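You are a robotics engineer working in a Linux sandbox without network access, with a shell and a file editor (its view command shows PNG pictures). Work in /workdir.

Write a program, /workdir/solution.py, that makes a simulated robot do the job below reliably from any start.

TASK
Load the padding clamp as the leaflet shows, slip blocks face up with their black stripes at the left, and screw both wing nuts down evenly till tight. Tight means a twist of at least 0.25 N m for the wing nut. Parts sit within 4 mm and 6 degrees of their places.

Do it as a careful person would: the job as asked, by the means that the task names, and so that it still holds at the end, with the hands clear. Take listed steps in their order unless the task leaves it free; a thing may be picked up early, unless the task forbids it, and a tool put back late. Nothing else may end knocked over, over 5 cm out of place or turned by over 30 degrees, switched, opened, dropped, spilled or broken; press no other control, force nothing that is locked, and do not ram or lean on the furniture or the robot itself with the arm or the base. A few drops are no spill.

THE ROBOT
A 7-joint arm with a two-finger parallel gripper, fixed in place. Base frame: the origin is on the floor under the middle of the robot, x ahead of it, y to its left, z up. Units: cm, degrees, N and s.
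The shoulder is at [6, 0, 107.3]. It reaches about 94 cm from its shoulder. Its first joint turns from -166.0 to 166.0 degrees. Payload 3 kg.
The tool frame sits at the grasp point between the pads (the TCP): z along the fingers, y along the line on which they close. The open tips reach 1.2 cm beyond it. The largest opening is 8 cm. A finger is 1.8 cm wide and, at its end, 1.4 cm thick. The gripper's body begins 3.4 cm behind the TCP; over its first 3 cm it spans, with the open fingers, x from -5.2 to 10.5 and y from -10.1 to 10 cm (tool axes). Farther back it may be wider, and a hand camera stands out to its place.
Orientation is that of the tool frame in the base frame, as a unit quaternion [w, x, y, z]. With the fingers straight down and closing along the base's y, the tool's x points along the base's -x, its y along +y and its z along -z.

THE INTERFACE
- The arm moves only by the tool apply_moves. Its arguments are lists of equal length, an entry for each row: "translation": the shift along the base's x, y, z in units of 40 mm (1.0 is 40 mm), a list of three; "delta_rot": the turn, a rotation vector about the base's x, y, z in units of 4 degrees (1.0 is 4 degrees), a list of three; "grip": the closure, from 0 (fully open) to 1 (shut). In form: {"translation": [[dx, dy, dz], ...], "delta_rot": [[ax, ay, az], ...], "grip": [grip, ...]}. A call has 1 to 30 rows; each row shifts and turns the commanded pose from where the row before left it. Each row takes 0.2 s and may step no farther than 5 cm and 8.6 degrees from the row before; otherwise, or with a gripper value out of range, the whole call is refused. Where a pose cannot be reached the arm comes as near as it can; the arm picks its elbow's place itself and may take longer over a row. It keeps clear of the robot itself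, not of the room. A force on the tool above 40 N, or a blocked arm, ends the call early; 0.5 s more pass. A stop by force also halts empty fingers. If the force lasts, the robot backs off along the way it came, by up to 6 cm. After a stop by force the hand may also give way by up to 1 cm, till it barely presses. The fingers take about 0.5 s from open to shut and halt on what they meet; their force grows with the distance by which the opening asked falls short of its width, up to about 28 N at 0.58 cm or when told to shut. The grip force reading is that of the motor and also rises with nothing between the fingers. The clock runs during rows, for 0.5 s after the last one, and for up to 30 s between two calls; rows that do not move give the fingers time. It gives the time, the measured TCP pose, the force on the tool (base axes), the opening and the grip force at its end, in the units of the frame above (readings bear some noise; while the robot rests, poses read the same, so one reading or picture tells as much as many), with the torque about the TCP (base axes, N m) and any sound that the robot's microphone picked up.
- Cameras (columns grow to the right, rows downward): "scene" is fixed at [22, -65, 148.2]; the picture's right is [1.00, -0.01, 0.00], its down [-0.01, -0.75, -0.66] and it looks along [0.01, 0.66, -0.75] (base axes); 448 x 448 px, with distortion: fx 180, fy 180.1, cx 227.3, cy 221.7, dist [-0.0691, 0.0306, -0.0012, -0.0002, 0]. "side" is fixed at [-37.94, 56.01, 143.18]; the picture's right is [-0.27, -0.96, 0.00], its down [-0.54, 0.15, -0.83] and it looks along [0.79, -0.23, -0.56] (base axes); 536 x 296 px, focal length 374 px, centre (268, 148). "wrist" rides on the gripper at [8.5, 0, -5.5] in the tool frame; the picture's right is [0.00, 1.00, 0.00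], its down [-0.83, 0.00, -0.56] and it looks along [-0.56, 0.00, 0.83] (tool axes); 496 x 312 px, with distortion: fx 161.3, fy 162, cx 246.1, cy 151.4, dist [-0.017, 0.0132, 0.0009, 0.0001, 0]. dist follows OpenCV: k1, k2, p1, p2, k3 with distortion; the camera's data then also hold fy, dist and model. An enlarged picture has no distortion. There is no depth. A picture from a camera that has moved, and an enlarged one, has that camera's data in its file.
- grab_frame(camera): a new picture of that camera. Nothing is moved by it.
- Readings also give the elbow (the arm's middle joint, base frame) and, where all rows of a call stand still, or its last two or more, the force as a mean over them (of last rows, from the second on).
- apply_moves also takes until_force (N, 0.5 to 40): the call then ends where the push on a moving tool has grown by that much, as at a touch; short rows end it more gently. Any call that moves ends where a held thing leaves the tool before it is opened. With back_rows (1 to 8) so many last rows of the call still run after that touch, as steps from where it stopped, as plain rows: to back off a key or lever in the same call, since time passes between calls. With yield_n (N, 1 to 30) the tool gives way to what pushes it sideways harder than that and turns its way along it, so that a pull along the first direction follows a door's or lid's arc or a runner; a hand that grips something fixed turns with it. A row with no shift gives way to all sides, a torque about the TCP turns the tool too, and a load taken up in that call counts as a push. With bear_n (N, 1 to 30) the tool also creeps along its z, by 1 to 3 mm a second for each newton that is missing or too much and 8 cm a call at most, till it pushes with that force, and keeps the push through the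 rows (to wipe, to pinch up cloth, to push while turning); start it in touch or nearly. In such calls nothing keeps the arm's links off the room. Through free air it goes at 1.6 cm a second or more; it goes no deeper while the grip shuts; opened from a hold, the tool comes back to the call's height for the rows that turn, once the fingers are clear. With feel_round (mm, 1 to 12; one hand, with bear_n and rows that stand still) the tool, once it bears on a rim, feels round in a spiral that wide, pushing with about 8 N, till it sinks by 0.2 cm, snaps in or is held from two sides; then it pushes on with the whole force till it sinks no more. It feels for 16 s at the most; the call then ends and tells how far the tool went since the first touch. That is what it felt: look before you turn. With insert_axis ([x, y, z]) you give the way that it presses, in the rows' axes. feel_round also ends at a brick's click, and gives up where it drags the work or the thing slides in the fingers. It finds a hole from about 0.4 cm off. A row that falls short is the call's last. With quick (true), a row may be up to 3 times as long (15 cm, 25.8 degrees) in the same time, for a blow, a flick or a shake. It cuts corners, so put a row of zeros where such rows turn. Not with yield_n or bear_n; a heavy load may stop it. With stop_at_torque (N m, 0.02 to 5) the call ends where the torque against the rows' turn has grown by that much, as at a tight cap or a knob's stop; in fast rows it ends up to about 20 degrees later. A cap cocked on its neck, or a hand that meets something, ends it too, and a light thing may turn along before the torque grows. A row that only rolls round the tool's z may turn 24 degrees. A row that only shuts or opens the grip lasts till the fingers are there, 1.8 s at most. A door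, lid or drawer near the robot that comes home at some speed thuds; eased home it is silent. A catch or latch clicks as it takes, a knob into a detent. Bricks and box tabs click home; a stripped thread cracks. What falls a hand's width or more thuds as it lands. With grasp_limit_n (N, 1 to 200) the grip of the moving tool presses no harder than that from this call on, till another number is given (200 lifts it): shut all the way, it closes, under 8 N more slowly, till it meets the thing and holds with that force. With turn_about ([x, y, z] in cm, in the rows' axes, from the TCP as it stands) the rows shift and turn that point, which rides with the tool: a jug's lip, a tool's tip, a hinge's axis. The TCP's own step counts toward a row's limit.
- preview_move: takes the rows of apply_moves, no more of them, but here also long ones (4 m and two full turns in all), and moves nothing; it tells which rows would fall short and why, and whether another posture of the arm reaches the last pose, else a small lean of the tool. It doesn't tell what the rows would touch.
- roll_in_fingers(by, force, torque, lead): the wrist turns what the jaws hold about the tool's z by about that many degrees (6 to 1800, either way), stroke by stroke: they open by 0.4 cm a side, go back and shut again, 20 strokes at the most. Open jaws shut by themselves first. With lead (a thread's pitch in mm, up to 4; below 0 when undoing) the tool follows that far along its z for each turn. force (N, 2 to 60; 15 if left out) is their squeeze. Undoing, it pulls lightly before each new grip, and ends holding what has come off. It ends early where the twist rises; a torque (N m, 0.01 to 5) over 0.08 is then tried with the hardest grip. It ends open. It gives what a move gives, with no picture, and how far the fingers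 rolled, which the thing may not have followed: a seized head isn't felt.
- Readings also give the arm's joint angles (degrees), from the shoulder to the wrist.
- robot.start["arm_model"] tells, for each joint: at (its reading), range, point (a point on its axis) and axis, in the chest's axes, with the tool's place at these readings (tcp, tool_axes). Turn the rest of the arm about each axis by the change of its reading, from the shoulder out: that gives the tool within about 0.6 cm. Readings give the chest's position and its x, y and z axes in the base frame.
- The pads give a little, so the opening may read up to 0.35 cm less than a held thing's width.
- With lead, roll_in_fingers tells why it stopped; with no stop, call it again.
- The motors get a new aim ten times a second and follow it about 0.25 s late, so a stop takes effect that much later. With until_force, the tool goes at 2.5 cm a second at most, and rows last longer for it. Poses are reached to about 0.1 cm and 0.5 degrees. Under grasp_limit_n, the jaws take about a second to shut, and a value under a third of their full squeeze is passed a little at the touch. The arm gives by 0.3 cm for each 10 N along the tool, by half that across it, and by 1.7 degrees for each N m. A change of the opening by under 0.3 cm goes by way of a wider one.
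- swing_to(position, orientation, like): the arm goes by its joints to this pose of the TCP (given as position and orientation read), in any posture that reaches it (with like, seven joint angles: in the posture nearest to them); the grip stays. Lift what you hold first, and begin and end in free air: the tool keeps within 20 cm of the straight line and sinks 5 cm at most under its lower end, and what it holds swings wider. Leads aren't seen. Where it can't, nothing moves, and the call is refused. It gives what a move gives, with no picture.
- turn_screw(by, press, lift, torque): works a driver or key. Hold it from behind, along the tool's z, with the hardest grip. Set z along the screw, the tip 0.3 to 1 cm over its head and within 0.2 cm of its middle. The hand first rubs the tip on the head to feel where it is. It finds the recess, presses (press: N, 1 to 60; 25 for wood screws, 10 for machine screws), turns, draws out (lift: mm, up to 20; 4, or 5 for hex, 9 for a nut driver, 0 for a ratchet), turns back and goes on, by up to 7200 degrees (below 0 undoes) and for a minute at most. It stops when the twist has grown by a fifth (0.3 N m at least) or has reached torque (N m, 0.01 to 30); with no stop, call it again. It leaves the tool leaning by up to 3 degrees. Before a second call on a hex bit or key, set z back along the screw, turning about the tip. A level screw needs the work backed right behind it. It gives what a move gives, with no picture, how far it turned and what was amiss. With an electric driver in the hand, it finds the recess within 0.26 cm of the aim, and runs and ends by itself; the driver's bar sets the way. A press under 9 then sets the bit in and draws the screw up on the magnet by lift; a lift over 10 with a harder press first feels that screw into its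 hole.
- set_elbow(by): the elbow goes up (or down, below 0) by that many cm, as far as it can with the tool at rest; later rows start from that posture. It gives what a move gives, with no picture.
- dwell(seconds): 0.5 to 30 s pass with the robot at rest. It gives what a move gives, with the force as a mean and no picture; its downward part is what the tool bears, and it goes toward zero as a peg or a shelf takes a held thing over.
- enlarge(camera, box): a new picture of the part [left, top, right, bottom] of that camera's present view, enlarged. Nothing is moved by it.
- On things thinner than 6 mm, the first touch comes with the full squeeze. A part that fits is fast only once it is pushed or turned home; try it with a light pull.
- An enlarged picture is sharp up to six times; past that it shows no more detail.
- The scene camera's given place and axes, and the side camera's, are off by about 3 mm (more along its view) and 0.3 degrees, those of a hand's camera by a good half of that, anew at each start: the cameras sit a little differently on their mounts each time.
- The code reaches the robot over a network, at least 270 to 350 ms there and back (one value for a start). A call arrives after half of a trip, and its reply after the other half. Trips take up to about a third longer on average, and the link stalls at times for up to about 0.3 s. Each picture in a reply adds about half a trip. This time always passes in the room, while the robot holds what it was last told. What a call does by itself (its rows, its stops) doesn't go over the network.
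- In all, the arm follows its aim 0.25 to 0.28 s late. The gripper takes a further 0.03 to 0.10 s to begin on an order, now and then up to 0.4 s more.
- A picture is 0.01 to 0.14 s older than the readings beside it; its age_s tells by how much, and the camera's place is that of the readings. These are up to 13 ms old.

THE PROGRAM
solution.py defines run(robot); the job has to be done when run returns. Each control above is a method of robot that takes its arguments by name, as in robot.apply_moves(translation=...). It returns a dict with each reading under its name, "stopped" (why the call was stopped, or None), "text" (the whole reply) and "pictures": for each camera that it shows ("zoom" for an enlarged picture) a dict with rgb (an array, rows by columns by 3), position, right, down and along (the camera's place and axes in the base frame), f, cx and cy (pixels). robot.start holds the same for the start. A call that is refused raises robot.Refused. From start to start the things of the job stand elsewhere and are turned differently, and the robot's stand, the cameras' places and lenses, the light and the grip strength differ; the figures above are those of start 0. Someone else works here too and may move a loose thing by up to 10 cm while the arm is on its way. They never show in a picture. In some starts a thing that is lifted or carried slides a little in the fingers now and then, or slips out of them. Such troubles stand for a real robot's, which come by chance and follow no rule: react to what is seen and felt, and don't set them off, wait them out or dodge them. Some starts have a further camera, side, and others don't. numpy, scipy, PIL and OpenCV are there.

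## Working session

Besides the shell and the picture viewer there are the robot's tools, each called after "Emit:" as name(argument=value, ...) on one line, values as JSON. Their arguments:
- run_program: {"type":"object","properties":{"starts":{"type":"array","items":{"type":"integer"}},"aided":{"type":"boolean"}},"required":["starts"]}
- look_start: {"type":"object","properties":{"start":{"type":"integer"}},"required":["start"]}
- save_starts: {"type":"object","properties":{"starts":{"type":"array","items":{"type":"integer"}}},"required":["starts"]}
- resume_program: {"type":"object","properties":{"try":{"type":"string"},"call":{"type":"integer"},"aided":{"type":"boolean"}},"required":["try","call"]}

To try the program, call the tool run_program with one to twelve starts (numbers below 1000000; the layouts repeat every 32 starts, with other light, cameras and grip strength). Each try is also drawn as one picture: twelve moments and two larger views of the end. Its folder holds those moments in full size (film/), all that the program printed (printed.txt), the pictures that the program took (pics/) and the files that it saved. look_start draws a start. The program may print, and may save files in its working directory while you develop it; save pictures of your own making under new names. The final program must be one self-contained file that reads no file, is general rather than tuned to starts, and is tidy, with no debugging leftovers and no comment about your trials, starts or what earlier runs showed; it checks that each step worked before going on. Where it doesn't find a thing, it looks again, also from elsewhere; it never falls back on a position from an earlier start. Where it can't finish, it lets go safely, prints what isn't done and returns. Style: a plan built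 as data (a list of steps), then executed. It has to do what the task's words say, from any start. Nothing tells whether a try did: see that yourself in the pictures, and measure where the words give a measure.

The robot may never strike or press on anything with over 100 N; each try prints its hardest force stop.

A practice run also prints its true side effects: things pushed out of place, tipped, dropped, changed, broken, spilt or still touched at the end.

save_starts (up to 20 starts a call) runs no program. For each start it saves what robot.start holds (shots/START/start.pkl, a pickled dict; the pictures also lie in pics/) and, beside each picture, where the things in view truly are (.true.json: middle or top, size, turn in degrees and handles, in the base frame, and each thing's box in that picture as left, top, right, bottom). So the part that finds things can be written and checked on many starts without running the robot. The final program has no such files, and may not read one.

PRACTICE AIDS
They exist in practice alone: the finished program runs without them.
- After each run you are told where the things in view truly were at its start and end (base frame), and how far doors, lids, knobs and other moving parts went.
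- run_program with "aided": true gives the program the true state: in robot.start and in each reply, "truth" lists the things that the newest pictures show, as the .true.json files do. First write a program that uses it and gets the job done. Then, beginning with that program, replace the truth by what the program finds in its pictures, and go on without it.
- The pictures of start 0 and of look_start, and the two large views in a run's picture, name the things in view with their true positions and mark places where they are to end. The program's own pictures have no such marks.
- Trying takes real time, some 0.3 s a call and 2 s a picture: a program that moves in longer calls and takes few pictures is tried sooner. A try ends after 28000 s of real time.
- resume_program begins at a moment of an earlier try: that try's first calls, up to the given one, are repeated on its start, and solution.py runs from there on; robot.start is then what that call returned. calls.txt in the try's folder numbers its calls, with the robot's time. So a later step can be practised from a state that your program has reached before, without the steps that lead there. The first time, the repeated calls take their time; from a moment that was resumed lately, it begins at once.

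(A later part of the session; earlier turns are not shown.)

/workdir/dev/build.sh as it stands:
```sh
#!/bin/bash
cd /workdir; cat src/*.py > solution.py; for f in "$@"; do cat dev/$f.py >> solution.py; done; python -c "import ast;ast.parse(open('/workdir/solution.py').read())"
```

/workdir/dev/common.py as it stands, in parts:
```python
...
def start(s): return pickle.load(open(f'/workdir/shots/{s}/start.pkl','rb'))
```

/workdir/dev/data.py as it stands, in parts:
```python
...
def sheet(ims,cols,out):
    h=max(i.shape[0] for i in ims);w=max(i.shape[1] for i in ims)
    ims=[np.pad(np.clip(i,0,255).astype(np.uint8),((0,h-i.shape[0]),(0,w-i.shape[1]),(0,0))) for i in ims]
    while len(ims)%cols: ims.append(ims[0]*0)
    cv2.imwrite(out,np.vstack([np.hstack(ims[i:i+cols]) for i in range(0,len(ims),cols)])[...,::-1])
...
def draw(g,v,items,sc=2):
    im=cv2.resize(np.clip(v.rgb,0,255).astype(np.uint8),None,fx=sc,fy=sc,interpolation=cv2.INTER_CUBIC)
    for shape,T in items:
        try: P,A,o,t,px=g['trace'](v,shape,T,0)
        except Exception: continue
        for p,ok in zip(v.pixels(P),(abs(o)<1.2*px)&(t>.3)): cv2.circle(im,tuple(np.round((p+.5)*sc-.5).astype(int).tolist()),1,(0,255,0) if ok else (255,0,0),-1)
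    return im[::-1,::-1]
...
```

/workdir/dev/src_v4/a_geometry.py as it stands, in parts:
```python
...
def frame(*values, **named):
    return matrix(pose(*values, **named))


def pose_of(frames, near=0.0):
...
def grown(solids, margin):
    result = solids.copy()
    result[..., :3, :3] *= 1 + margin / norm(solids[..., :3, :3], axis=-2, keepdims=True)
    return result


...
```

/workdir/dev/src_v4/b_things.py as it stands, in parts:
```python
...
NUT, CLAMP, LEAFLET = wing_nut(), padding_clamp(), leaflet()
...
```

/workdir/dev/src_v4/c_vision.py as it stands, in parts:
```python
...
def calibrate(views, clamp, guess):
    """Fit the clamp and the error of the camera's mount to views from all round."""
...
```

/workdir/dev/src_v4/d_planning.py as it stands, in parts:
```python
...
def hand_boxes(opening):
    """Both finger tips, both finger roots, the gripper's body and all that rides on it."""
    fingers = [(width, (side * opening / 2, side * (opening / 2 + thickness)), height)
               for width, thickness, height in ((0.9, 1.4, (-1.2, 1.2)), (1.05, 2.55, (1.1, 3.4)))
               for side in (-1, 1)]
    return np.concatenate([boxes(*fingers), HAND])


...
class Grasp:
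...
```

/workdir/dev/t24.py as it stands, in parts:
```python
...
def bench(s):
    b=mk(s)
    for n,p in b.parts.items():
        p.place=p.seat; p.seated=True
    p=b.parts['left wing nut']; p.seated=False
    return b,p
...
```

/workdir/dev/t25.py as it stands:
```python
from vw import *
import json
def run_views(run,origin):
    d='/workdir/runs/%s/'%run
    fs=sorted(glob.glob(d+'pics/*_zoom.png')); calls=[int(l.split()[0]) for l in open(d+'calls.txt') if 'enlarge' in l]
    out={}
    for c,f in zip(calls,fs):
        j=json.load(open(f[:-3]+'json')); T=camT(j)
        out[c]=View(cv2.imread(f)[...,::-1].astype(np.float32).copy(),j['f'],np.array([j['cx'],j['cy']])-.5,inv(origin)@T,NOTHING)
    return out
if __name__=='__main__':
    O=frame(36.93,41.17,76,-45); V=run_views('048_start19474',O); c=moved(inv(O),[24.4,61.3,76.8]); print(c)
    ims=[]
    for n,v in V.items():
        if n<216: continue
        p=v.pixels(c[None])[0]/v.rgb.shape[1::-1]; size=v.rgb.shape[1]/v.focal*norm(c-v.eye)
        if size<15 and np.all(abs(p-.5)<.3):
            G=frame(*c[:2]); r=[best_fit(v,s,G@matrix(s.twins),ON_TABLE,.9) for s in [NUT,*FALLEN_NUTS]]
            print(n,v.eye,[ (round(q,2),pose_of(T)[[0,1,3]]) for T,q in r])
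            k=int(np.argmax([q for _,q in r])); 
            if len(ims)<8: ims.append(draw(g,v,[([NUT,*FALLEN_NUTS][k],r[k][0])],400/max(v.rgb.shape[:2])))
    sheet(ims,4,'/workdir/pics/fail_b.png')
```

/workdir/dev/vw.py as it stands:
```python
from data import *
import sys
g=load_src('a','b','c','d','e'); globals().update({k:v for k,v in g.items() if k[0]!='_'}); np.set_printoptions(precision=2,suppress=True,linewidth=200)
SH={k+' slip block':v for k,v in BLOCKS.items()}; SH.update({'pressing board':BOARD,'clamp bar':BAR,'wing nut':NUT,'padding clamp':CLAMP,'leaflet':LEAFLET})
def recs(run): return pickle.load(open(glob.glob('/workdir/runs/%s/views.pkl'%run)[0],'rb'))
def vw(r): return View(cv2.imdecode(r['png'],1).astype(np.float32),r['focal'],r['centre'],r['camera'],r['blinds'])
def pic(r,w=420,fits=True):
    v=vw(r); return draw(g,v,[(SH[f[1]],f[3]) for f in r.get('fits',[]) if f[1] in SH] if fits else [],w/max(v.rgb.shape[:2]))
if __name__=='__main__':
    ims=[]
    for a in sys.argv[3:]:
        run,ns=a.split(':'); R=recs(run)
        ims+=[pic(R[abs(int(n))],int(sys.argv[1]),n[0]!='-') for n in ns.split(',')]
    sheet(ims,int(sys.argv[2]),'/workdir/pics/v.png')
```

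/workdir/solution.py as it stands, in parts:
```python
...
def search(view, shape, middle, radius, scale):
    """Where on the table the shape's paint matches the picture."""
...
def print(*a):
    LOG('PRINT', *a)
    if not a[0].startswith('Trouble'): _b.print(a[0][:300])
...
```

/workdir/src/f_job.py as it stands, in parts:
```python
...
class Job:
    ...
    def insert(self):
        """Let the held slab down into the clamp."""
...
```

```bash
cd /workdir/dev; ./build.sh; md5sum ../solution.py; cp -r ../src src_v5; cp ../solution.py solution_v5_clean.py; cat > t46.py <<'EOF'
from data import *
L={}
for f in sorted(glob.glob('/workdir/runs/04[78]_*/film.png')+glob.glob('/workdir/runs/05[67]_*/film.png')+glob.glob('/workdir/runs/069_*/film.png')): L[int(re.search(r'start(\d+)',f)[1])%32]=f
print(len(L))
sheet([cv2.imread(L[k])[760:900,850:1070,::-1][::-1,::-1] for k in sorted(L)],8,'/workdir/pics/v.png')
EOF
python t46.py
```

```text
7785b9ca0ca4ea3e60733644a01bfd09  ../solution.py
32
```

View /workdir/pics/v.png

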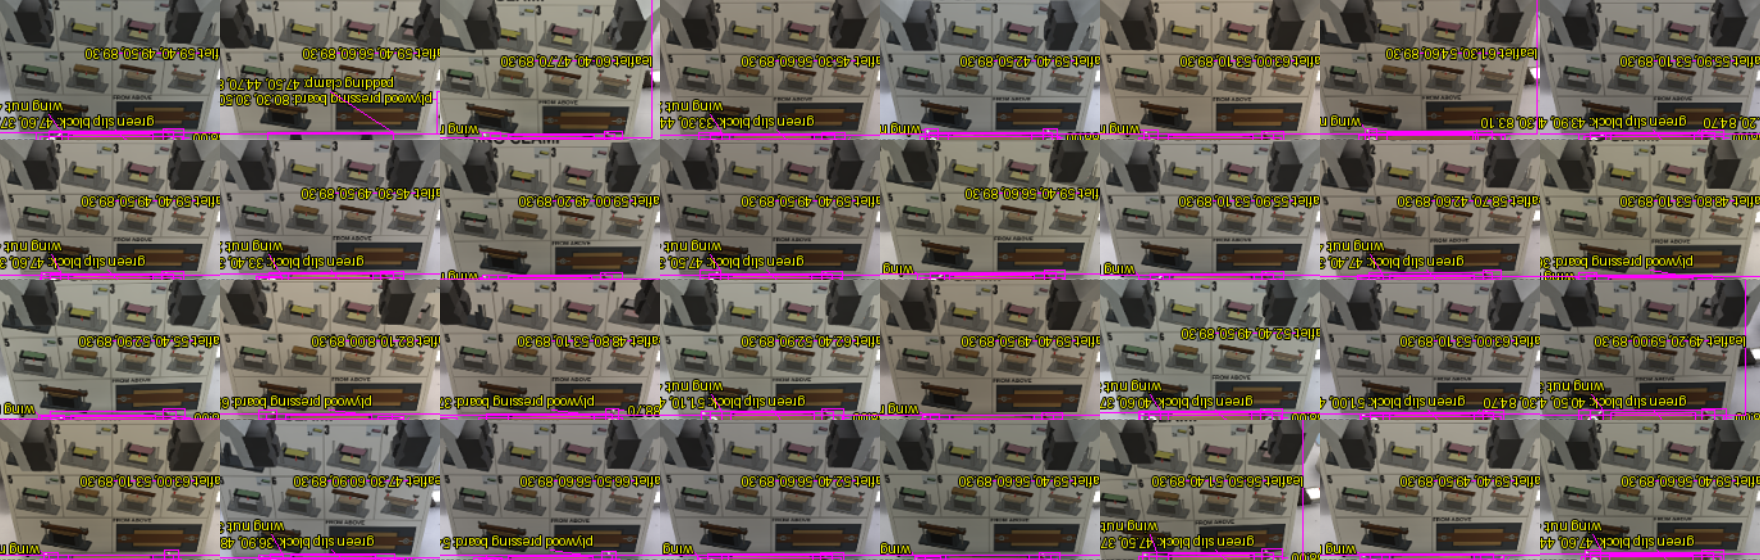

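Emit:
run_program(starts=[84623,85648,86673,87698,88723,89748,90773,91798,92823,93848,94873,95898])

```text
start 84623: the program ran to its end; ended at 1070 s after 450 calls; force stops 0; side effects: none; picture: runs/071_start84623/film.png
truly, at the start (base frame, cm): yellow slip block middle [11.1, 69.1, 76.8], turned -17.0 degrees; pink slip block middle [10.0, 51.8, 76.8], turned -49.0 degrees; white slip block middle [48.8, 16.0, 76.8], turned 149.0 degrees; green slip block middle [53.4, 24.4, 76.8], turned -43.0 degrees; plywood pressing board middle [67.8, 23.8, 76.8], turned -50.0 degrees; brown clamp bar middle [31.7, 32.5, 76.7], turned -47.0 degrees; wing nut middle [26.7, 75.0, 77.0], turned -117.0 degrees; wing nut middle [24.7, 65.9, 77.0], turned 58.0 degrees; padding clamp middle [36.9, 41.2, 81.9], turned -45.0 degrees
truly, at the end (base frame, cm): yellow slip block middle [36.9, 41.2, 78.3], turned -45.0 degrees; pink slip block middle [37.0, 41.2, 79.9], turned -45.0 degrees; white slip block middle [37.0, 41.3, 81.5], turned -45.0 degrees; green slip block middle [36.8, 41.2, 83.1], turned -45.0 degrees; plywood pressing board middle [37.0, 41.2, 84.7], turned -45.0 degrees; brown clamp bar middle [37.0, 41.2, 86.2], turned -45.0 degrees; wing nut middle [30.0, 48.1, 88.0], turned 19.0 degrees; wing nut middle [43.8, 34.2, 88.0], turned 157.0 degrees; padding clamp middle [36.9, 41.2, 81.9], turned -45.0 degrees; leaflet middle [48.8, 53.1, 89.3], turned -45.0 degrees; red wrapped booklet pack middle [59.7, 67.3, 98.1], turned 135.0 degrees; red wrapped booklet pack middle [59.8, 67.5, 94.7], turned 135.0 degrees
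Trouble: the fingers met something above the white slip block
The clamp is loaded and both wing nuts are tight.

start 85648: the program ran to its end; ended at 1068 s after 448 calls; force stops 0; side effects: none; picture: runs/071_start85648/film.png
truly, at the start (base frame, cm): yellow slip block middle [26.1, 59.4, 76.8], turned -48.0 degrees; pink slip block middle [18.8, 53.5, 76.8], turned 135.0 degrees; white slip block middle [59.4, 10.5, 76.8], turned 167.0 degrees; green slip block middle [60.5, 26.6, 76.8], turned -46.0 degrees; plywood pressing board middle [77.7, 26.7, 76.8], turned -41.0 degrees; brown clamp bar middle [42.6, 27.1, 76.7], turned -59.0 degrees; wing nut middle [36.0, 71.8, 77.0], turned -85.0 degrees; wing nut middle [25.9, 72.9, 77.0], turned -55.0 degrees; padding clamp middle [44.0, 41.2, 81.9], turned -45.0 degrees
truly, at the end (base frame, cm): yellow slip block middle [44.1, 41.2, 78.3], turned -45.0 degrees; pink slip block middle [44.0, 41.2, 79.9], turned -45.0 degrees; white slip block middle [44.0, 41.2, 81.5], turned -45.0 degrees; green slip block middle [44.0, 41.0, 83.1], turned -45.0 degrees; plywood pressing board middle [44.0, 41.1, 84.7], turned -45.0 degrees; brown clamp bar middle [44.0, 41.2, 86.2], turned -44.0 degrees; wing nut middle [37.1, 48.1, 87.9], turned -19.0 degrees; wing nut middle [50.9, 34.2, 88.0], turned -99.0 degrees; leaflet middle [55.4, 52.9, 89.3], turned -45.0 degrees; padding clamp middle [44.0, 41.2, 81.9], turned -45.0 degrees; red wrapped booklet pack middle [66.8, 67.3, 98.1], turned 135.0 degrees; red wrapped booklet pack middle [66.8, 67.5, 94.7], turned 135.0 degrees
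The clamp is loaded and both wing nuts are tight.

start 86673: the program ran to its end; ended at 1112 s after 411 calls; force stops 1, the hardest at 42 N; side effects: none; picture: runs/071_start86673/film.png
truly, at the start (base frame, cm): yellow slip block middle [64.7, 29.8, 76.8], turned -76.0 degrees; pink slip block middle [55.2, 30.6, 76.8], turned -81.0 degrees; white slip block middle [55.6, -19.5, 76.8], turned 73.0 degrees; green slip block middle [65.4, -14.7, 76.8], turned -92.0 degrees; plywood pressing board middle [76.7, -28.8, 76.8], turned 11.0 degrees; brown clamp bar middle [56.2, 4.8, 76.7], turned -96.0 degrees; wing nut middle [76.4, 34.6, 77.0], turned -151.0 degrees; wing nut middle [84.8, 37.2, 77.0], turned 16.0 degrees
truly, at the end (base frame, cm): yellow slip block middle [68.9, -14.9, 78.4], turned -40.0 degrees; pink slip block middle [68.9, -14.9, 80.0], turned -40.0 degrees; white slip block middle [68.9, -14.8, 81.6], turned -40.0 degrees; green slip block middle [69.0, -14.7, 83.2], turned -40.0 degrees; plywood pressing board middle [69.0, -14.7, 84.8], turned 140.0 degrees; brown clamp bar middle [56.1, -19.0, 77.4], turned -48.0 degrees; wing nut middle [76.4, 34.6, 77.0], turned -151.0 degrees; wing nut middle [84.8, 37.2, 77.0], turned 16.0 degrees; leaflet middle [80.0, 2.2, 89.3], turned -60.0 degrees; red wrapped booklet pack middle [99.8, 10.4, 98.1], turned 90.0 degrees; padding clamp middle [68.8, -14.7, 81.9], turned -40.0 degrees; red wrapped booklet pack middle [100.0, 10.5, 94.7], turned 90.0 degrees
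Trouble: the clamp and its leaflet are not in sight
Trouble: the clamp bar does not go in
Trouble: the clamp bar is not in sight
Trouble: the clamp bar is not in sight
Trouble: the clamp bar is not in sight
Trouble: the clamp bar is not in sight
Trouble: the clamp bar is not in sight
Trouble: the clamp bar is not in sight
Trouble: the clamp bar is not in sight
Not done: put the clamp bar over the studs; start the right wing nut; start the left wing nut; screw both wing nuts down evenly till tight; try both wing nuts once more; take the hand away

start 87698: the program ran to its end; ended at 1316 s after 575 calls; force stops 0; side effects: none; picture: runs/071_start87698/film.png
truly, at the start (base frame, cm): yellow slip block middle [16.1, 61.0, 76.8], turned 149.0 degrees; pink slip block middle [15.6, 47.2, 76.8], turned -46.0 degrees; white slip block middle [51.1, 14.5, 76.8], turned -42.0 degrees; green slip block middle [53.8, 25.7, 76.8], turned -58.0 degrees; plywood pressing board middle [70.8, 19.4, 76.8], turned -141.0 degrees; brown clamp bar middle [34.1, 27.8, 76.7], turned -35.0 degrees; wing nut middle [26.9, 69.2, 77.0], turned 45.0 degrees; wing nut middle [15.7, 75.5, 77.0], turned 122.0 degrees; padding clamp middle [36.9, 41.2, 81.9], turned -45.0 degrees; leaflet middle [48.8, 53.1, 89.3], turned -45.0 degrees
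truly, at the end (base frame, cm): yellow slip block middle [36.9, 41.2, 78.3], turned -45.0 degrees; pink slip block middle [37.0, 41.2, 79.9], turned -45.0 degrees; white slip block middle [37.1, 41.2, 81.5], turned -45.0 degrees; green slip block middle [37.0, 41.2, 83.1], turned -45.0 degrees; plywood pressing board middle [37.0, 41.2, 84.7], turned 135.0 degrees; brown clamp bar middle [36.9, 41.2, 86.2], turned -45.0 degrees; wing nut middle [30.0, 48.1, 88.0], turned 24.0 degrees; wing nut middle [43.8, 34.2, 88.0], turned 152.0 degrees; leaflet middle [48.8, 53.1, 89.3], turned -45.0 degrees; padding clamp middle [36.9, 41.2, 81.9], turned -45.0 degrees; red wrapped booklet pack middle [59.7, 67.3, 98.1], turned 135.0 degrees; red wrapped booklet pack middle [59.8, 67.5, 94.7], turned 135.0 degrees
Trouble: stopped in row 7: the held thing left the tool; the commanded pose is now the measured one
Trouble: stopped in row 7: the held thing left the tool; the commanded pose is now the measured one
Trouble: stopped in row 7: the held thing left the tool; the commanded pose is now the measured one
The clamp is loaded and both wing nuts are tight.

start 88723: the program ran to its end; ended at 1104 s after 473 calls; force stops 0; side effects: none; picture: runs/071_start88723/film.png
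truly, at the start (base frame, cm): yellow slip block middle [35.3, 56.5, 76.8], turned -36.0 degrees; pink slip block middle [21.0, 55.1, 76.8], turned 105.0 degrees; white slip block middle [57.4, 18.0, 76.8], turned -52.0 degrees; green slip block middle [66.0, 26.1, 76.8], turned -49.0 degrees; plywood pressing board middle [79.7, 19.0, 76.8], turned 39.0 degrees; brown clamp bar middle [43.0, 33.3, 76.7], turned -47.0 degrees; wing nut middle [35.9, 70.8, 77.0], turned -46.0 degrees; wing nut middle [34.4, 78.7, 77.0], turned -87.0 degrees; padding clamp middle [51.1, 41.2, 81.9], turned -45.0 degrees; leaflet middle [62.4, 52.9, 89.3], turned -44.0 degrees
truly, at the end (base frame, cm): yellow slip block middle [51.1, 41.1, 78.3], turned -45.0 degrees; pink slip block middle [51.0, 41.1, 79.9], turned -45.0 degrees; white slip block middle [51.1, 41.1, 81.5], turned -45.0 degrees; green slip block middle [51.1, 41.2, 83.1], turned -45.0 degrees; plywood pressing board middle [51.2, 41.2, 84.7], turned -45.0 degrees; brown clamp bar middle [50.9, 41.2, 86.2], turned -45.0 degrees; wing nut middle [58.0, 34.2, 88.0], turned -103.0 degrees; wing nut middle [44.1, 48.1, 88.0], turned -85.0 degrees; leaflet middle [62.4, 52.9, 89.3], turned -44.0 degrees; padding clamp middle [51.0, 41.1, 81.9], turned -45.0 degrees; red wrapped booklet pack middle [73.9, 67.3, 98.1], turned 135.0 degrees; red wrapped booklet pack middle [73.9, 67.5, 94.7], turned 135.0 degrees
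The clamp is loaded and both wing nuts are tight.

start 89748: the program ran to its end; ended at 1158 s after 503 calls; force stops 0; side effects: none; picture: runs/071_start89748/film.png
truly, at the start (base frame, cm): yellow slip block middle [30.9, 54.8, 76.8], turned -67.0 degrees; pink slip block middle [23.5, 46.7, 76.8], turned -52.0 degrees; white slip block middle [57.0, 14.8, 76.8], turned -36.0 degrees; green slip block middle [63.8, 21.4, 76.8], turned -41.0 degrees; plywood pressing board middle [75.7, 22.2, 76.8], turned -49.0 degrees; brown clamp bar middle [38.7, 30.4, 76.7], turned -35.0 degrees; wing nut middle [16.8, 60.8, 77.0], turned 141.0 degrees; wing nut middle [22.4, 67.8, 77.0], turned -150.0 degrees; padding clamp middle [47.5, 37.6, 81.9], turned -45.0 degrees; leaflet middle [59.4, 49.5, 89.3], turned -45.0 degrees; red wrapped booklet pack middle [70.3, 63.8, 98.1], turned 135.0 degrees
truly, at the end (base frame, cm): yellow slip block middle [47.6, 37.6, 78.3], turned -45.0 degrees; pink slip block middle [47.7, 37.7, 79.9], turned -45.0 degrees; white slip block middle [47.8, 37.6, 81.5], turned -45.0 degrees; green slip block middle [47.7, 37.6, 83.1], turned -45.0 degrees; plywood pressing board middle [47.7, 37.5, 84.7], turned -45.0 degrees; brown clamp bar middle [47.6, 37.6, 86.2], turned -45.0 degrees; wing nut middle [54.5, 30.7, 88.0], turned 77.0 degrees; wing nut middle [40.7, 44.5, 88.0], turned -120.0 degrees; padding clamp middle [47.6, 37.6, 81.9], turned -45.0 degrees; leaflet middle [59.4, 49.5, 89.3], turned -45.0 degrees; red wrapped booklet pack middle [70.3, 63.8, 98.1], turned 135.0 degrees; red wrapped booklet pack middle [70.4, 63.9, 94.7], turned 135.0 degrees
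Trouble: stopped in row 8: the held thing left the tool; the commanded pose is now the measured one
Trouble: stopped in row 7: the held thing left the tool; the commanded pose is now the measured one
The clamp is loaded and both wing nuts are tight.

start 90773: the program ran to its end; ended at 1028 s after 432 calls; force stops 0; side effects: none; picture: runs/071_start90773/film.png
truly, at the start (base frame, cm): yellow slip block middle [15.1, 63.9, 76.8], turned 140.0 degrees; pink slip block middle [13.0, 49.7, 76.8], turned -47.0 degrees; white slip block middle [48.5, 13.1, 76.8], turned -48.0 degrees; green slip block middle [57.5, 21.4, 76.8], turned -57.0 degrees; plywood pressing board middle [62.0, 8.1, 76.8], turned -128.0 degrees; brown clamp bar middle [33.4, 31.5, 76.7], turned -40.0 degrees; wing nut middle [28.8, 53.1, 77.0], turned -46.0 degrees; wing nut middle [27.2, 60.5, 77.0], turned 31.0 degrees; padding clamp middle [40.4, 37.6, 81.9], turned -45.0 degrees
truly, at the end (base frame, cm): yellow slip block middle [40.3, 37.7, 78.3], turned -45.0 degrees; pink slip block middle [40.3, 37.6, 79.9], turned -45.0 degrees; white slip block middle [40.5, 37.8, 81.5], turned -45.0 degrees; green slip block middle [40.4, 37.8, 83.1], turned -45.0 degrees; plywood pressing board middle [40.4, 37.7, 84.7], turned -45.0 degrees; brown clamp bar middle [40.4, 37.8, 86.2], turned -45.0 degrees; wing nut middle [47.4, 30.7, 88.0], turned 83.0 degrees; wing nut middle [33.5, 44.6, 88.0], turned 120.0 degrees; padding clamp middle [40.4, 37.6, 81.9], turned -45.0 degrees; leaflet middle [52.4, 49.5, 89.3], turned -45.0 degrees; red wrapped booklet pack middle [63.3, 63.8, 98.1], turned 135.0 degrees; red wrapped booklet pack middle [63.3, 63.9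, 94.7], turned 135.0 degrees
The clamp is loaded and both wing nuts are tight.

start 91798: the program ran to its end; ended at 1329 s after 590 calls; force stops 0; side effects: none; picture: runs/071_start91798/film.png
truly, at the start (base frame, cm): yellow slip block middle [24.9, 71.1, 76.8], turned -137.0 degrees; pink slip block middle [30.6, 51.8, 76.8], turned -48.0 degrees; white slip block middle [65.3, 14.5, 76.8], turned -50.0 degrees; green slip block middle [69.6, 22.3, 76.8], turned -47.0 degrees; plywood pressing board middle [81.2, 24.8, 76.8], turned -41.0 degrees; brown clamp bar middle [42.9, 34.3, 76.7], turned -47.0 degrees; wing nut middle [32.0, 64.2, 77.0], turned 27.0 degrees; wing nut middle [41.0, 80.6, 77.0], turned 75.0 degrees
truly, at the end (base frame, cm): yellow slip block middle [51.0, 41.4, 78.3], turned -45.0 degrees; pink slip block middle [51.1, 41.3, 79.9], turned -45.0 degrees; white slip block middle [51.1, 41.4, 81.5], turned -45.0 degrees; green slip block middle [51.2, 41.2, 83.1], turned -45.0 degrees; plywood pressing board middle [51.1, 41.4, 84.7], turned -44.0 degrees; brown clamp bar middle [51.0, 41.4, 86.2], turned -45.0 degrees; wing nut middle [58.0, 34.4, 88.0], turned 35.0 degrees; wing nut middle [44.1, 48.2, 88.0], turned -104.0 degrees; leaflet middle [63.0, 53.1, 89.3], turned -45.0 degrees; padding clamp middle [51.0, 41.3, 81.9], turned -45.0 degrees; red wrapped booklet pack middle [73.9, 67.3, 98.1], turned 135.0 degrees; red wrapped booklet pack middle [73.9, 67.5, 94.7], turned 135.0 degrees
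Trouble: the pressing board does not go in
Trouble: the pressing board does not go in
The clamp is loaded and both wing nuts are tight.

start 92823: the program ran to its end; ended at 1094 s after 468 calls; force stops 0; side effects: none; picture: runs/071_start92823/film.png
truly, at the start (base frame, cm): yellow slip block middle [23.0, 59.8, 76.8], turned -42.0 degrees; pink slip block middle [12.8, 58.1, 76.8], turned 130.0 degrees; white slip block middle [49.1, 22.6, 76.8], turned 149.0 degrees; green slip block middle [58.7, 27.9, 76.8], turned -51.0 degrees; plywood pressing board middle [72.2, 30.8, 76.8], turned 126.0 degrees; brown clamp bar middle [28.2, 44.7, 76.7], turned 133.0 degrees; wing nut middle [23.2, 74.1, 77.0], turned 67.0 degrees; wing nut middle [13.7, 77.4, 77.0], turned -36.0 degrees; padding clamp middle [40.4, 44.7, 81.9], turned -45.0 degrees
truly, at the end (base frame, cm): yellow slip block middle [40.5, 44.8, 78.3], turned -45.0 degrees; pink slip block middle [40.5, 44.7, 79.9], turned -45.0 degrees; white slip block middle [40.5, 44.8, 81.5], turned -45.0 degrees; green slip block middle [40.5, 44.8, 83.1], turned -45.0 degrees; plywood pressing board middle [40.5, 44.6, 84.7], turned 135.0 degrees; brown clamp bar middle [40.5, 44.7, 86.2], turned 135.0 degrees; wing nut middle [33.5, 51.6, 88.0], turned 97.0 degrees; wing nut middle [47.4, 37.8, 88.0], turned -92.0 degrees; leaflet middle [49.2, 59.0, 89.3], turned -44.0 degrees; padding clamp middle [40.4, 44.7, 81.9], turned -45.0 degrees; red wrapped booklet pack middle [63.3, 70.8, 98.1], turned 135.0 degrees; red wrapped booklet pack middle [63.3, 71.0, 94.7], turned 135.0 degrees
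Trouble: the left wing nut did not take the thread
The clamp is loaded and both wing nuts are tight.

start 93848: the program ran to its end; ended at 1031 s after 440 calls; force stops 0; side effects: none; picture: runs/071_start93848/film.png
truly, at the start (base frame, cm): yellow slip block middle [33.4, 57.4, 76.8], turned -52.0 degrees; pink slip block middle [26.4, 49.8, 76.8], turned -40.0 degrees; white slip block middle [58.6, 17.6, 76.8], turned 110.0 degrees; green slip block middle [66.4, 26.0, 76.8], turned -50.0 degrees; plywood pressing board middle [81.4, 27.8, 76.8], turned 131.0 degrees; brown clamp bar middle [43.2, 32.3, 76.7], turned -45.0 degrees; wing nut middle [46.2, 72.3, 77.0], turned 67.0 degrees; wing nut middle [32.2, 71.3, 77.0], turned -48.0 degrees; padding clamp middle [51.1, 41.2, 81.9], turned -45.0 degrees; leaflet middle [63.0, 53.1, 89.3], turned -45.0 degrees
truly, at the end (base frame, cm): yellow slip block middle [50.9, 41.1, 78.3], turned -45.0 degrees; pink slip block middle [50.9, 41.2, 79.9], turned -45.0 degrees; white slip block middle [51.0, 41.1, 81.5], turned -45.0 degrees; green slip block middle [51.1, 41.2, 83.1], turned -45.0 degrees; plywood pressing board middle [51.0, 41.2, 84.7], turned 135.0 degrees; brown clamp bar middle [51.0, 41.1, 86.2], turned -45.0 degrees; wing nut middle [44.1, 48.1, 88.0], turned 166.0 degrees; wing nut middle [58.0, 34.2, 88.0], turned -103.0 degrees; padding clamp middle [51.0, 41.1, 81.9], turned -45.0 degrees; leaflet middle [63.0, 53.1, 89.3], turned -45.0 degrees; red wrapped booklet pack middle [73.9, 67.3, 98.1], turned 135.0 degrees; red wrapped booklet pack middle [73.9, 67.5, 94.7], turned 135.0 degrees
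The clamp is loaded and both wing nuts are tight.

start 94873: the program ran to its end; ended at 1198 s after 490 calls; force stops 0; side effects: none; picture: runs/071_start94873/film.png
truly, at the start (base frame, cm): yellow slip block middle [17.5, 68.0, 76.8], turned -43.0 degrees; pink slip block middle [10.2, 63.3, 76.8], turned -50.0 degrees; white slip block middle [44.7, 26.1, 76.8], turned -44.0 degrees; green slip block middle [54.2, 28.0, 76.8], turned -36.0 degrees; plywood pressing board middle [65.5, 34.0, 76.8], turned -53.0 degrees; brown clamp bar middle [31.0, 41.8, 76.7], turned -45.0 degrees; wing nut middle [21.8, 76.5, 77.0], turned -134.0 degrees; wing nut middle [27.8, 80.2, 77.0], turned -96.0 degrees; padding clamp middle [36.9, 48.2, 81.9], turned -45.0 degrees; leaflet middle [47.3, 60.9, 89.3], turned -46.0 degrees
truly, at the end (base frame, cm): yellow slip block middle [36.8, 48.3, 78.3], turned -45.0 degrees; pink slip block middle [36.8, 48.3, 79.9], turned -45.0 degrees; white slip block middle [36.9, 48.2, 81.5], turned -45.0 degrees; green slip block middle [36.9, 48.3, 83.1], turned -45.0 degrees; plywood pressing board middle [37.1, 48.2, 84.7], turned -45.0 degrees; brown clamp bar middle [36.7, 48.2, 86.2], turned -45.0 degrees; wing nut middle [43.8, 41.3, 88.0], turned 178.0 degrees; wing nut middle [30.0, 55.1, 88.0], turned -69.0 degrees; leaflet middle [47.3, 60.9, 89.3], turned -46.0 degrees; padding clamp middle [36.9, 48.2, 81.9], turned -45.0 degrees; red wrapped booklet pack middle [59.7, 74.4, 98.1], turned 135.0 degrees; red wrapped booklet pack middle [59.8, 74.5, 94.7], turned 135.0 degrees
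Trouble: the fingers met something above the pressing board
The clamp is loaded and both wing nuts are tight.

start 95898: the program ran to its end; ended at 1212 s after 535 calls; force stops 0; side effects: none; picture: runs/071_start95898/film.png
truly, at the start (base frame, cm): yellow slip block middle [36.9, 61.9, 76.8], turned -43.0 degrees; pink slip block middle [28.3, 54.9, 76.8], turned -45.0 degrees; white slip block middle [62.5, 21.2, 76.8], turned -35.0 degrees; green slip block middle [69.7, 28.0, 76.8], turned -37.0 degrees; plywood pressing board middle [87.2, 20.7, 76.8], turned -137.0 degrees; brown clamp bar middle [45.0, 38.7, 76.7], turned -48.0 degrees; wing nut middle [42.3, 70.8, 77.0], turned 85.0 degrees; wing nut middle [28.2, 69.3, 77.0], turned -165.0 degrees; padding clamp middle [54.6, 44.7, 81.9], turned -45.0 degrees; leaflet middle [66.5, 56.6, 89.3], turned -45.0 degrees
truly, at the end (base frame, cm): yellow slip block middle [54.6, 44.8, 78.3], turned -45.0 degrees; pink slip block middle [54.5, 44.7, 79.9], turned -45.0 degrees; white slip block middle [54.5, 44.8, 81.5], turned -45.0 degrees; green slip block middle [54.6, 44.9, 83.1], turned -45.0 degrees; plywood pressing board middle [54.7, 44.7, 84.7], turned -45.0 degrees; brown clamp bar middle [54.7, 44.7, 86.2], turned 135.0 degrees; wing nut middle [47.6, 51.6, 88.0], turned -93.0 degrees; wing nut middle [61.5, 37.8, 88.0], turned -100.0 degrees; leaflet middle [66.5, 56.6, 89.3], turned -45.0 degrees; padding clamp middle [54.6, 44.7, 81.9], turned -45.0 degrees; red wrapped booklet pack middle [77.4, 70.8, 98.1], turned 135.0 degrees; red wrapped booklet pack middle [77.4, 71.0, 94.7], turned 135.0 degrees
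Trouble: stopped in row 8: the held thing left the tool; the commanded pose is now the measured one
Trouble: stopped in row 8: the held thing left the tool; the commanded pose is now the measured one
The clamp is loaded and both wing nuts are tight.
```

View /workdir/runs/071_start86673/film.png

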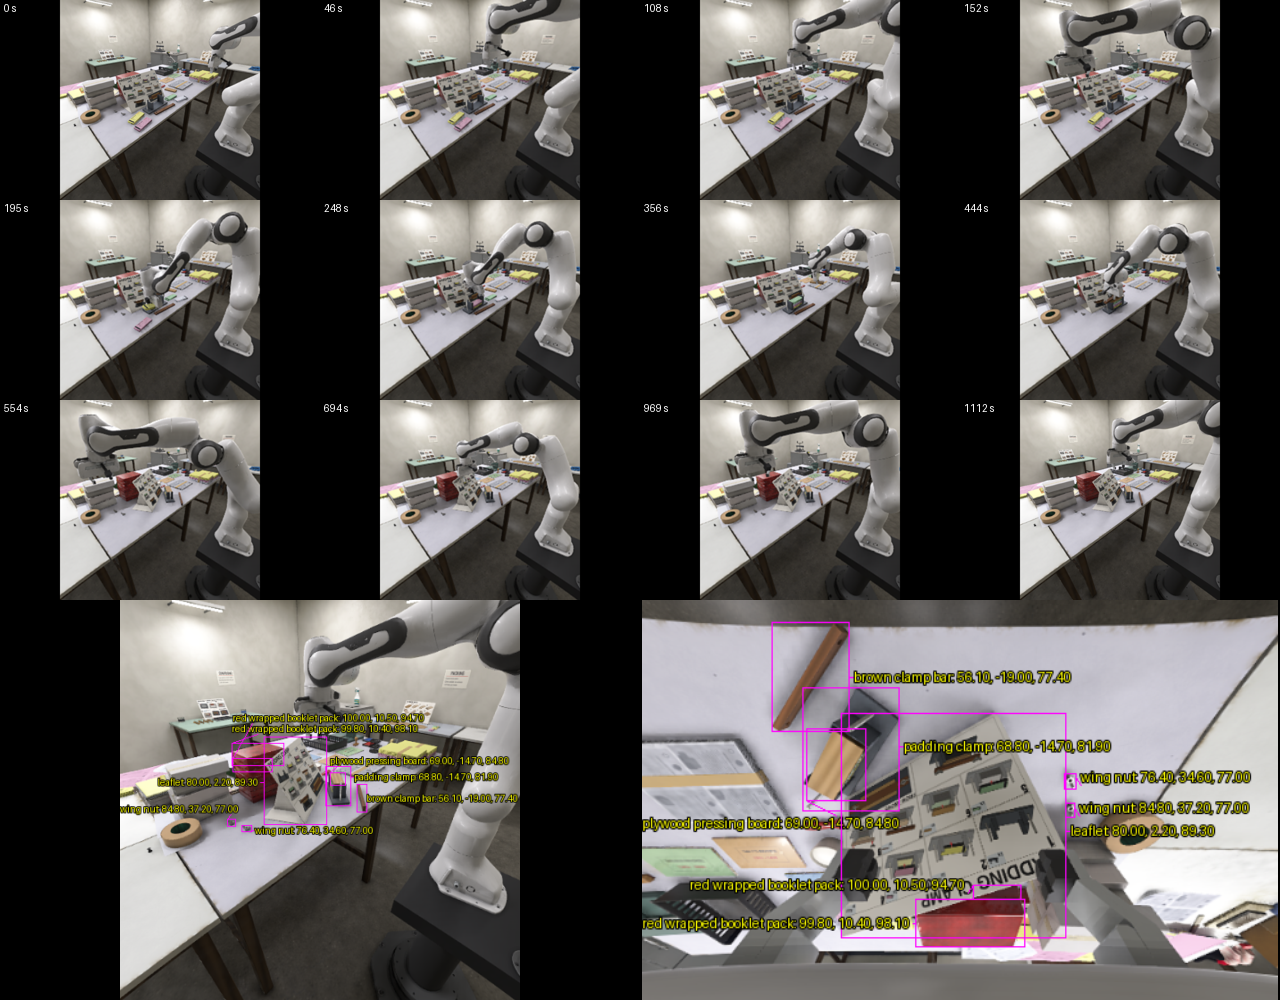

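```bash
cd /workdir/dev; head -44 ../runs/071_start86673/calls.txt | tr '\n' ';'; echo; cat > t47.py <<'EOF'
from t25 import *
V=run_views('071_start86673',frame(z=76))
ims=[]
for n in list(V)[:15]:
    v=V[n]; print(n,pose_of(v.camera@inv(NOM)).round()); im=np.ascontiguousarray(draw(g,v,[],330/max(v.rgb.shape[:2]))); cv2.putText(im,str(n),(3,15),0,.5,(255,0,0),1); ims.append(im)
sheet(ims,5,'/workdir/pics/v.png')
EOF
python t47.py
```

```text
1 4.3 s apply_moves;2 4.6 s enlarge;3 14.4 s apply_moves;4 14.7 s enlarge;5 25.9 s apply_moves;6 26.2 s enlarge;7 36.2 s apply_moves;8 36.5 s enlarge;9 46.0 s apply_moves;10 46.3 s enlarge;11 56.3 s apply_moves;12 56.6 s enlarge;13 69.1 s apply_moves;14 69.4 s enlarge;15 82.7 s apply_moves;16 83.0 s enlarge;17 90.9 s apply_moves;18 92.1 s apply_moves;19 93.3 s apply_moves;20 98.0 s apply_moves;21 98.3 s enlarge;22 108.2 s apply_moves;23 108.5 s enlarge;24 112.5 s apply_moves;25 112.8 s enlarge;26 117.8 s apply_moves;27 118.1 s enlarge;28 122.2 s apply_moves;29 122.6 s enlarge;30 127.4 s apply_moves;31 127.7 s enlarge;32 131.6 s apply_moves;33 131.9 s enlarge;34 143.1 s apply_moves;35 143.4 s enlarge;36 144.7 s enlarge;37 146.1 s enlarge;38 152.3 s enlarge;39 153.9 s enlarge;40 154.7 s enlarge;41 156.5 s enlarge;42 161.7 s apply_moves;43 163.8 s swing_to;44 164.1 s enlarge;
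2 [40. 24. 42. 35. -0.  0.]
4 [48. -0. 42.  0. -0. -0.]
6 [20. 40. 42. 70.  0.  0.]
8 [33. 32. 42. 50.  0. -0.]
10 [46. 11. 42. 15. -0. -0.]
12 [ 40. -24.  42. -35.   0.   0.]
14 [ -1.  42.  42. 100.  -0.  -0.]
16 [ 20. -40.  42. -70.  -0.   0.]
21 [40. 24. 42. 35.  0. -0.]
23 [60.  8. 38. -0. -0.  0.]
25 [ 60.   8.  21.   0. -15.  -0.]
27 [ 65.   2.  20. -90.  20.  -0.]
29 [72.  8. 19. -0. 15. -0.]
31 [65. 14. 20. 90. 20.  0.]
33 [ 60.  10.  20. 160.  10.   0.]
```

View /workdir/pics/v.png

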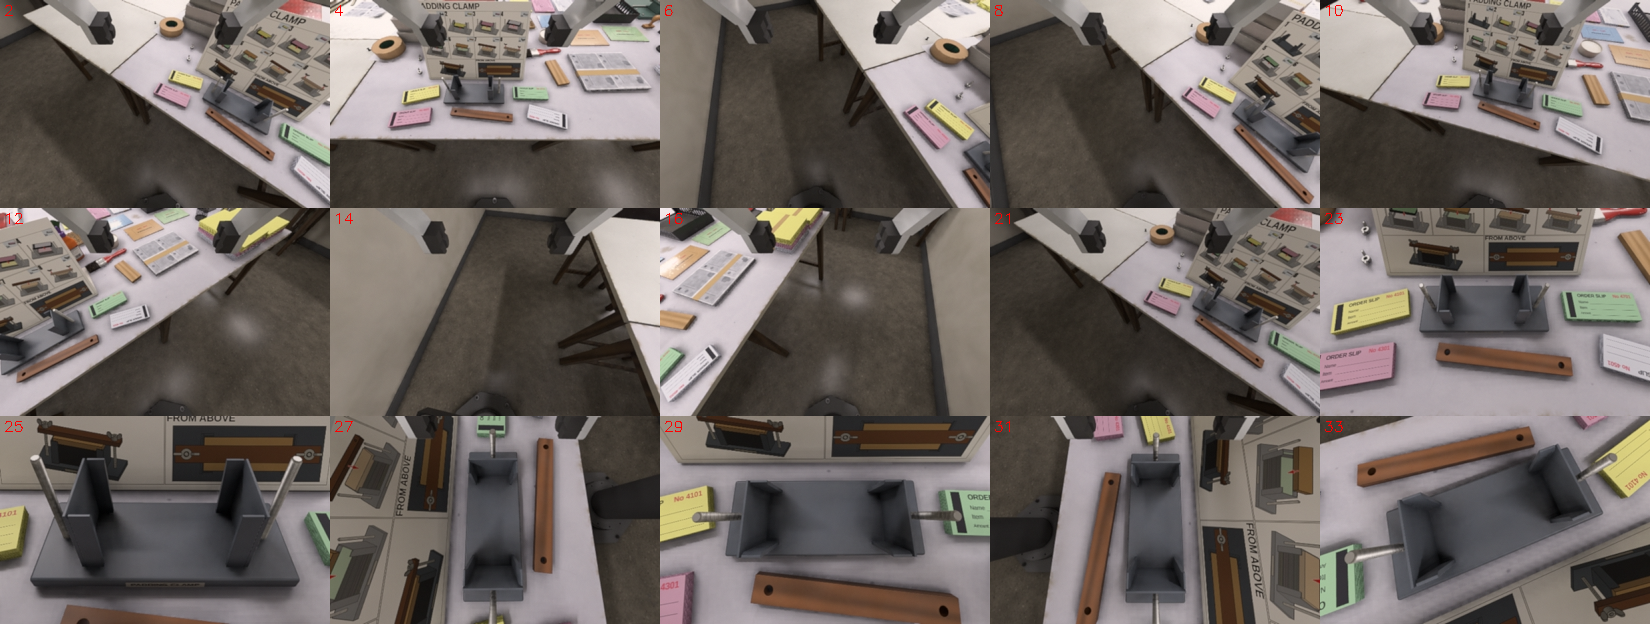

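```bash
cd /workdir/dev; awk '$2>385 && $2<510' ../runs/071_start86673/calls.txt | sed 's/ s apply_moves//' | tr '\n' ';'; echo; cat > t47.py <<'EOF'
from t25 import *
O=frame(65.2,8,76,-90); V=run_views('071_start86673',O)
T={int(l.split()[0]):float(l.split()[1]) for l in open('/workdir/runs/071_start86673/calls.txt')}
ims=[]
for n in [n for n in V if 385<T[n]<520][:12]:
    v=V[n]; print(n,pose_of(v.camera@inv(NOM)).round(1)); im=np.ascontiguousarray(draw(g,v,[],440/max(v.rgb.shape[:2]))); cv2.putText(im,str(n),(3,15),0,.5,(255,0,0),1); ims.append(im)
sheet(ims,4,'/workdir/pics/v.png')
EOF
python t47.py
```

```text
151 385.3;152 386.5;153 388.9;154 390.6;155 392.0;156 398.4;157 399.8;158 401.4;159 402.9;160 404.3;161 408.3;162 412.1;163 412.5 s enlarge;164 414.4;165 415.6;166 418.4;167 419.8;168 421.2;169 426.3;170 431.4;171 436.2;172 436.5 s enlarge;173 437.3 s enlarge;174 438.7;175 440.0;176 441.2;177 443.8;178 446.4;179 446.8 s enlarge;180 447.5 s enlarge;181 448.9;182 450.1;183 451.4;184 454.1;185 456.7;186 457.0 s enlarge;187 457.8 s enlarge;188 459.2;189 460.4;190 461.6;191 464.7;192 467.3;193 467.6 s enlarge;194 468.4 s enlarge;195 469.8;196 471.1;197 472.3;198 475.1;199 476.4;200 481.8;201 485.1;202 487.8;203 489.2;204 490.7;205 495.3;206 495.6 s enlarge;
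163 [24.8  1.   8.7 -6.  11.7 -0.1]
172 [-3.   0.1 15.1  0.1 12.  -0.2]
173 [-3.   0.1 15.1  0.1 12.  -0.2]
179 [-3.3  0.  14.6 -0.7  5.4 -0.3]
180 [-3.3  0.  14.6 -0.7  5.4 -0.3]
186 [-3.2  0.3 14.7 -1.5  6.6 -0.1]
187 [-3.2  0.3 14.7 -1.5  6.6 -0.1]
193 [-3.1 -0.  14.7 -1.  10.8  0.3]
194 [-3.1 -0.  14.7 -1.  10.8  0.3]
206 [-0.2 -5.3 37.6 89.8 -0.2 -0. ]
```

View /workdir/pics/v.png

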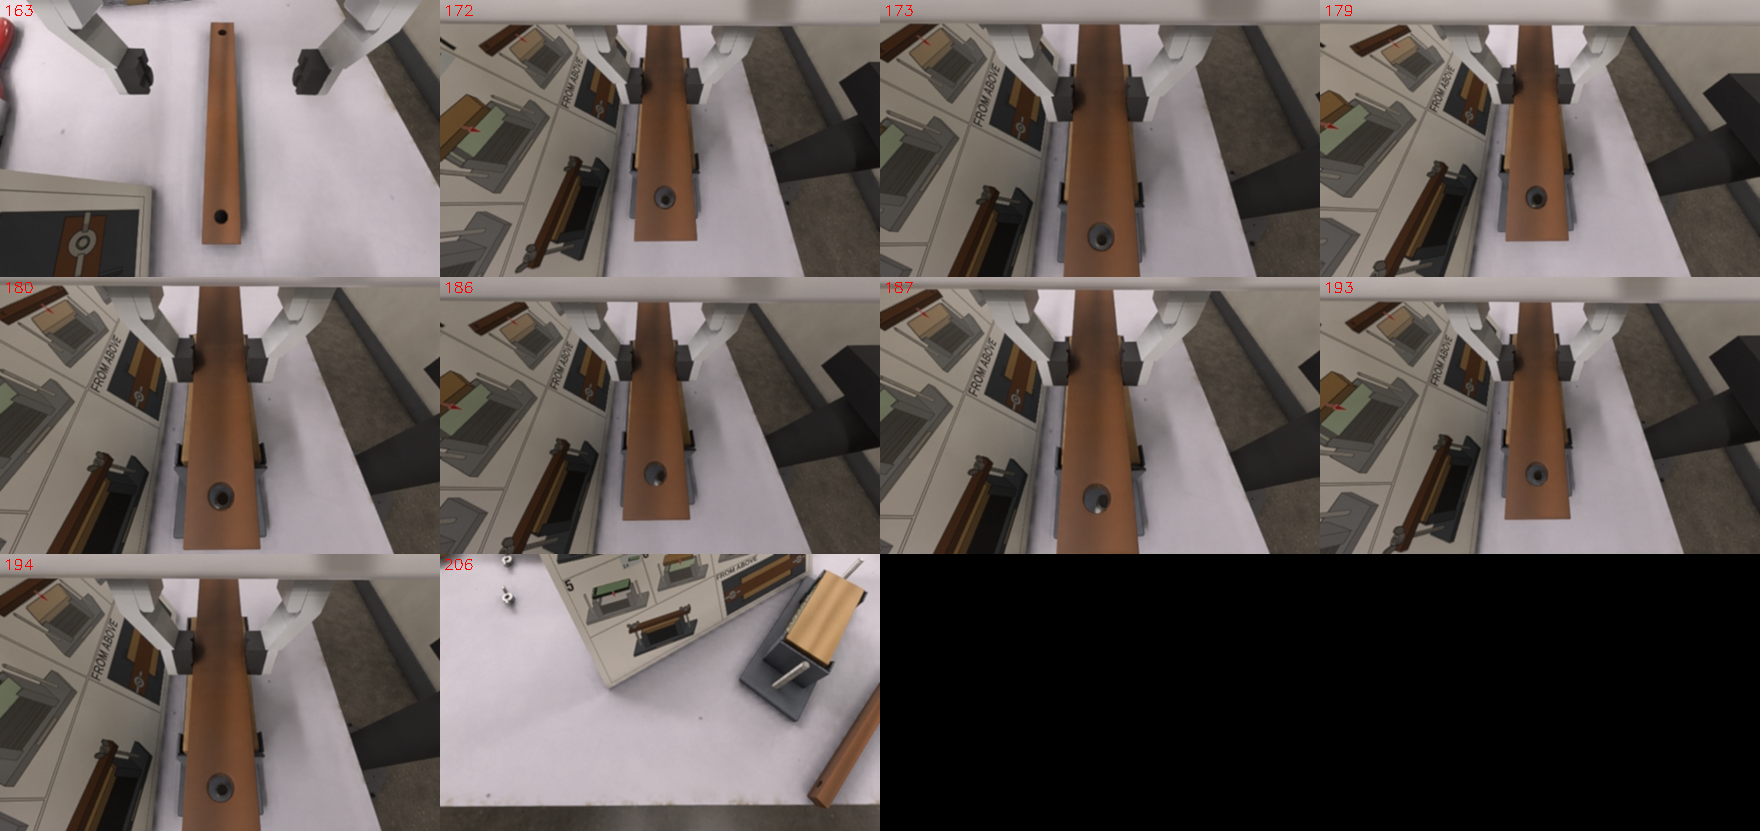

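```bash
cd /workdir/dev; cat > t48.py <<'EOF'
from t25 import *
O=frame(65.2,8,76,-90); V=run_views('071_start86673',O)
vs=[V[n] for n in (25,27,29,31,33)]
for v in vs: v.blinds=v.camera@inv(NOM)@grown(hand_boxes(8)[:5],.15)
pl,mount,q=calibrate(vs,CLAMP,frame()); print(pose_of(O@pl),pose_of(mount),q,np.percentile(V[23].rgb,85))
open('x7.py','w').write('''
def _run(robot):
    robot.start = {**robot.start, **robot.grab_frame(camera='wrist')}
    job = Job(robot); job.bench.origin = np.array(%r); job.colour_cast = np.zeros(2); arm = job.arm; arm.mount = arm.mount @ np.array(%r); arm.gain = %r
    for p in list(job.parts.values())[:5]: p.place, p.seated = p.seat, True
    job.held = job.parts['clamp bar']; arm.opening = 0
    job.grasp = Grasp(inv(frame(z=13.5)) @ arm.hand, 2.8, 3.6, 0, True)
    _b.print(arm.width, [t for t in robot.truth if 'bar' in t['name'] or 'padding' in t['name']])
    job.insert()
'''%((O@pl).tolist(),mount.tolist(),float(max(1,200/np.percentile(V[23].rgb,85)))))
EOF
python t48.py; ./build.sh spy hook x7
```

```text
[ 65.16   8.14  76.   -90.04  -0.     0.  ] [-0.02  0.12  0.1  -0.01 -0.01 -0.06] 0.8094046042920916 177.0
```

Emit:
resume_program(try="071_start86673", call=171, aided=true)

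```text
start 86673: the program ran to its end; ended at 446 s after 8 calls; force stops 0; side effects: clamp bar is still touched; picture: runs/072_start86673/film.png
truly, at the start (base frame, cm): yellow slip block middle [64.7, 29.8, 76.8], turned -76.0 degrees; pink slip block middle [55.2, 30.6, 76.8], turned -81.0 degrees; white slip block middle [55.6, -19.5, 76.8], turned 73.0 degrees; green slip block middle [65.4, -14.7, 76.8], turned -92.0 degrees; plywood pressing board middle [76.7, -28.8, 76.8], turned 11.0 degrees; brown clamp bar middle [56.2, 4.8, 76.7], turned -96.0 degrees; wing nut middle [76.4, 34.6, 77.0], turned -151.0 degrees; wing nut middle [84.8, 37.2, 77.0], turned 16.0 degrees
truly, at the end (base frame, cm): yellow slip block middle [65.2, 8.1, 78.4], turned -90.0 degrees; pink slip block middle [65.2, 8.0, 80.0], turned -90.0 degrees; white slip block middle [65.2, 8.2, 81.6], turned -90.0 degrees; green slip block middle [65.3, 8.0, 83.2], turned -90.0 degrees; plywood pressing board middle [65.1, 8.2, 84.8], turned 90.0 degrees; brown clamp bar middle [65.3, 8.0, 86.3], turned -90.0 degrees; wing nut middle [76.4, 34.6, 77.0], turned -151.0 degrees; wing nut middle [84.8, 37.2, 77.0], turned 16.0 degrees; padding clamp middle [65.2, 8.0, 81.9], turned -90.0 degrees; leaflet middle [82.1, 8.0, 89.3], turned -90.0 degrees; red wrapped booklet pack middle [99.8, 10.9, 87.9], turned 90.0 degrees; red wrapped booklet pack middle [99.7, 10.8, 84.5], turned 87.0 degrees; red wrapped booklet pack middle [99.7, 10.6, 91.3], turned 88.0 degrees; red wrapped booklet pack middle [99.9, 10.6, 81.1], turned 87.0 degrees; red wrapped booklet pack middle [100.0, 10.5, 94.7], turned 90.0 degrees; red wrapped booklet pack middle [99.8, 10.8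, 77.7], turned 88.0 degrees
2.72 [{'name': 'brown clamp bar', 'centre': [65.3, 7.9, 90.1], 'size': [23.2, 2.8, 1.4], 'yaw': -90.0, 'tilt': 0, 'foot_top_z': [89.4, 90.8]}, {'name': 'padding clamp', 'centre': [65.2, 8.0, 81.9], 'size': [24.0, 9.0, 11.8], 'yaw': -90.0, 'tilt': 0, 'foot_top_z': [76.0, 87.8]}]
```

```bash
cd /workdir/dev; ./build.sh; cut -c1-230 ../runs/072_start86673/log.txt | tr -s ' ' | head -16
```

```text
 fit insert/gauge_hold v0 clamp bar q 0.91 [ 0.11 0.04 13.45 0.36 0.48 -0.07] d [ 0.11 0.04 -0.05 0.36 0.48 -0.07] err [-0.12 -0.1 0.05] 0.3 tilt 0
 fit insert/check_clamp v1 padding clamp q 0.72 [-0.06 -0.22 0. -0.85 0. -0. ] d [-0.06 -0.22 0. -0.85 0. -0. ] err [-0.2 -0.26 0. ] -0.9 tilt 0
insert #8 t446 [-2.86 0.16 11.26 -0.37 11.69 -0.04] w 2.72 j3 -19.1 ([0.1, 0.5, 3.1], 43.2)
end 8 446.1 cpu 0
```

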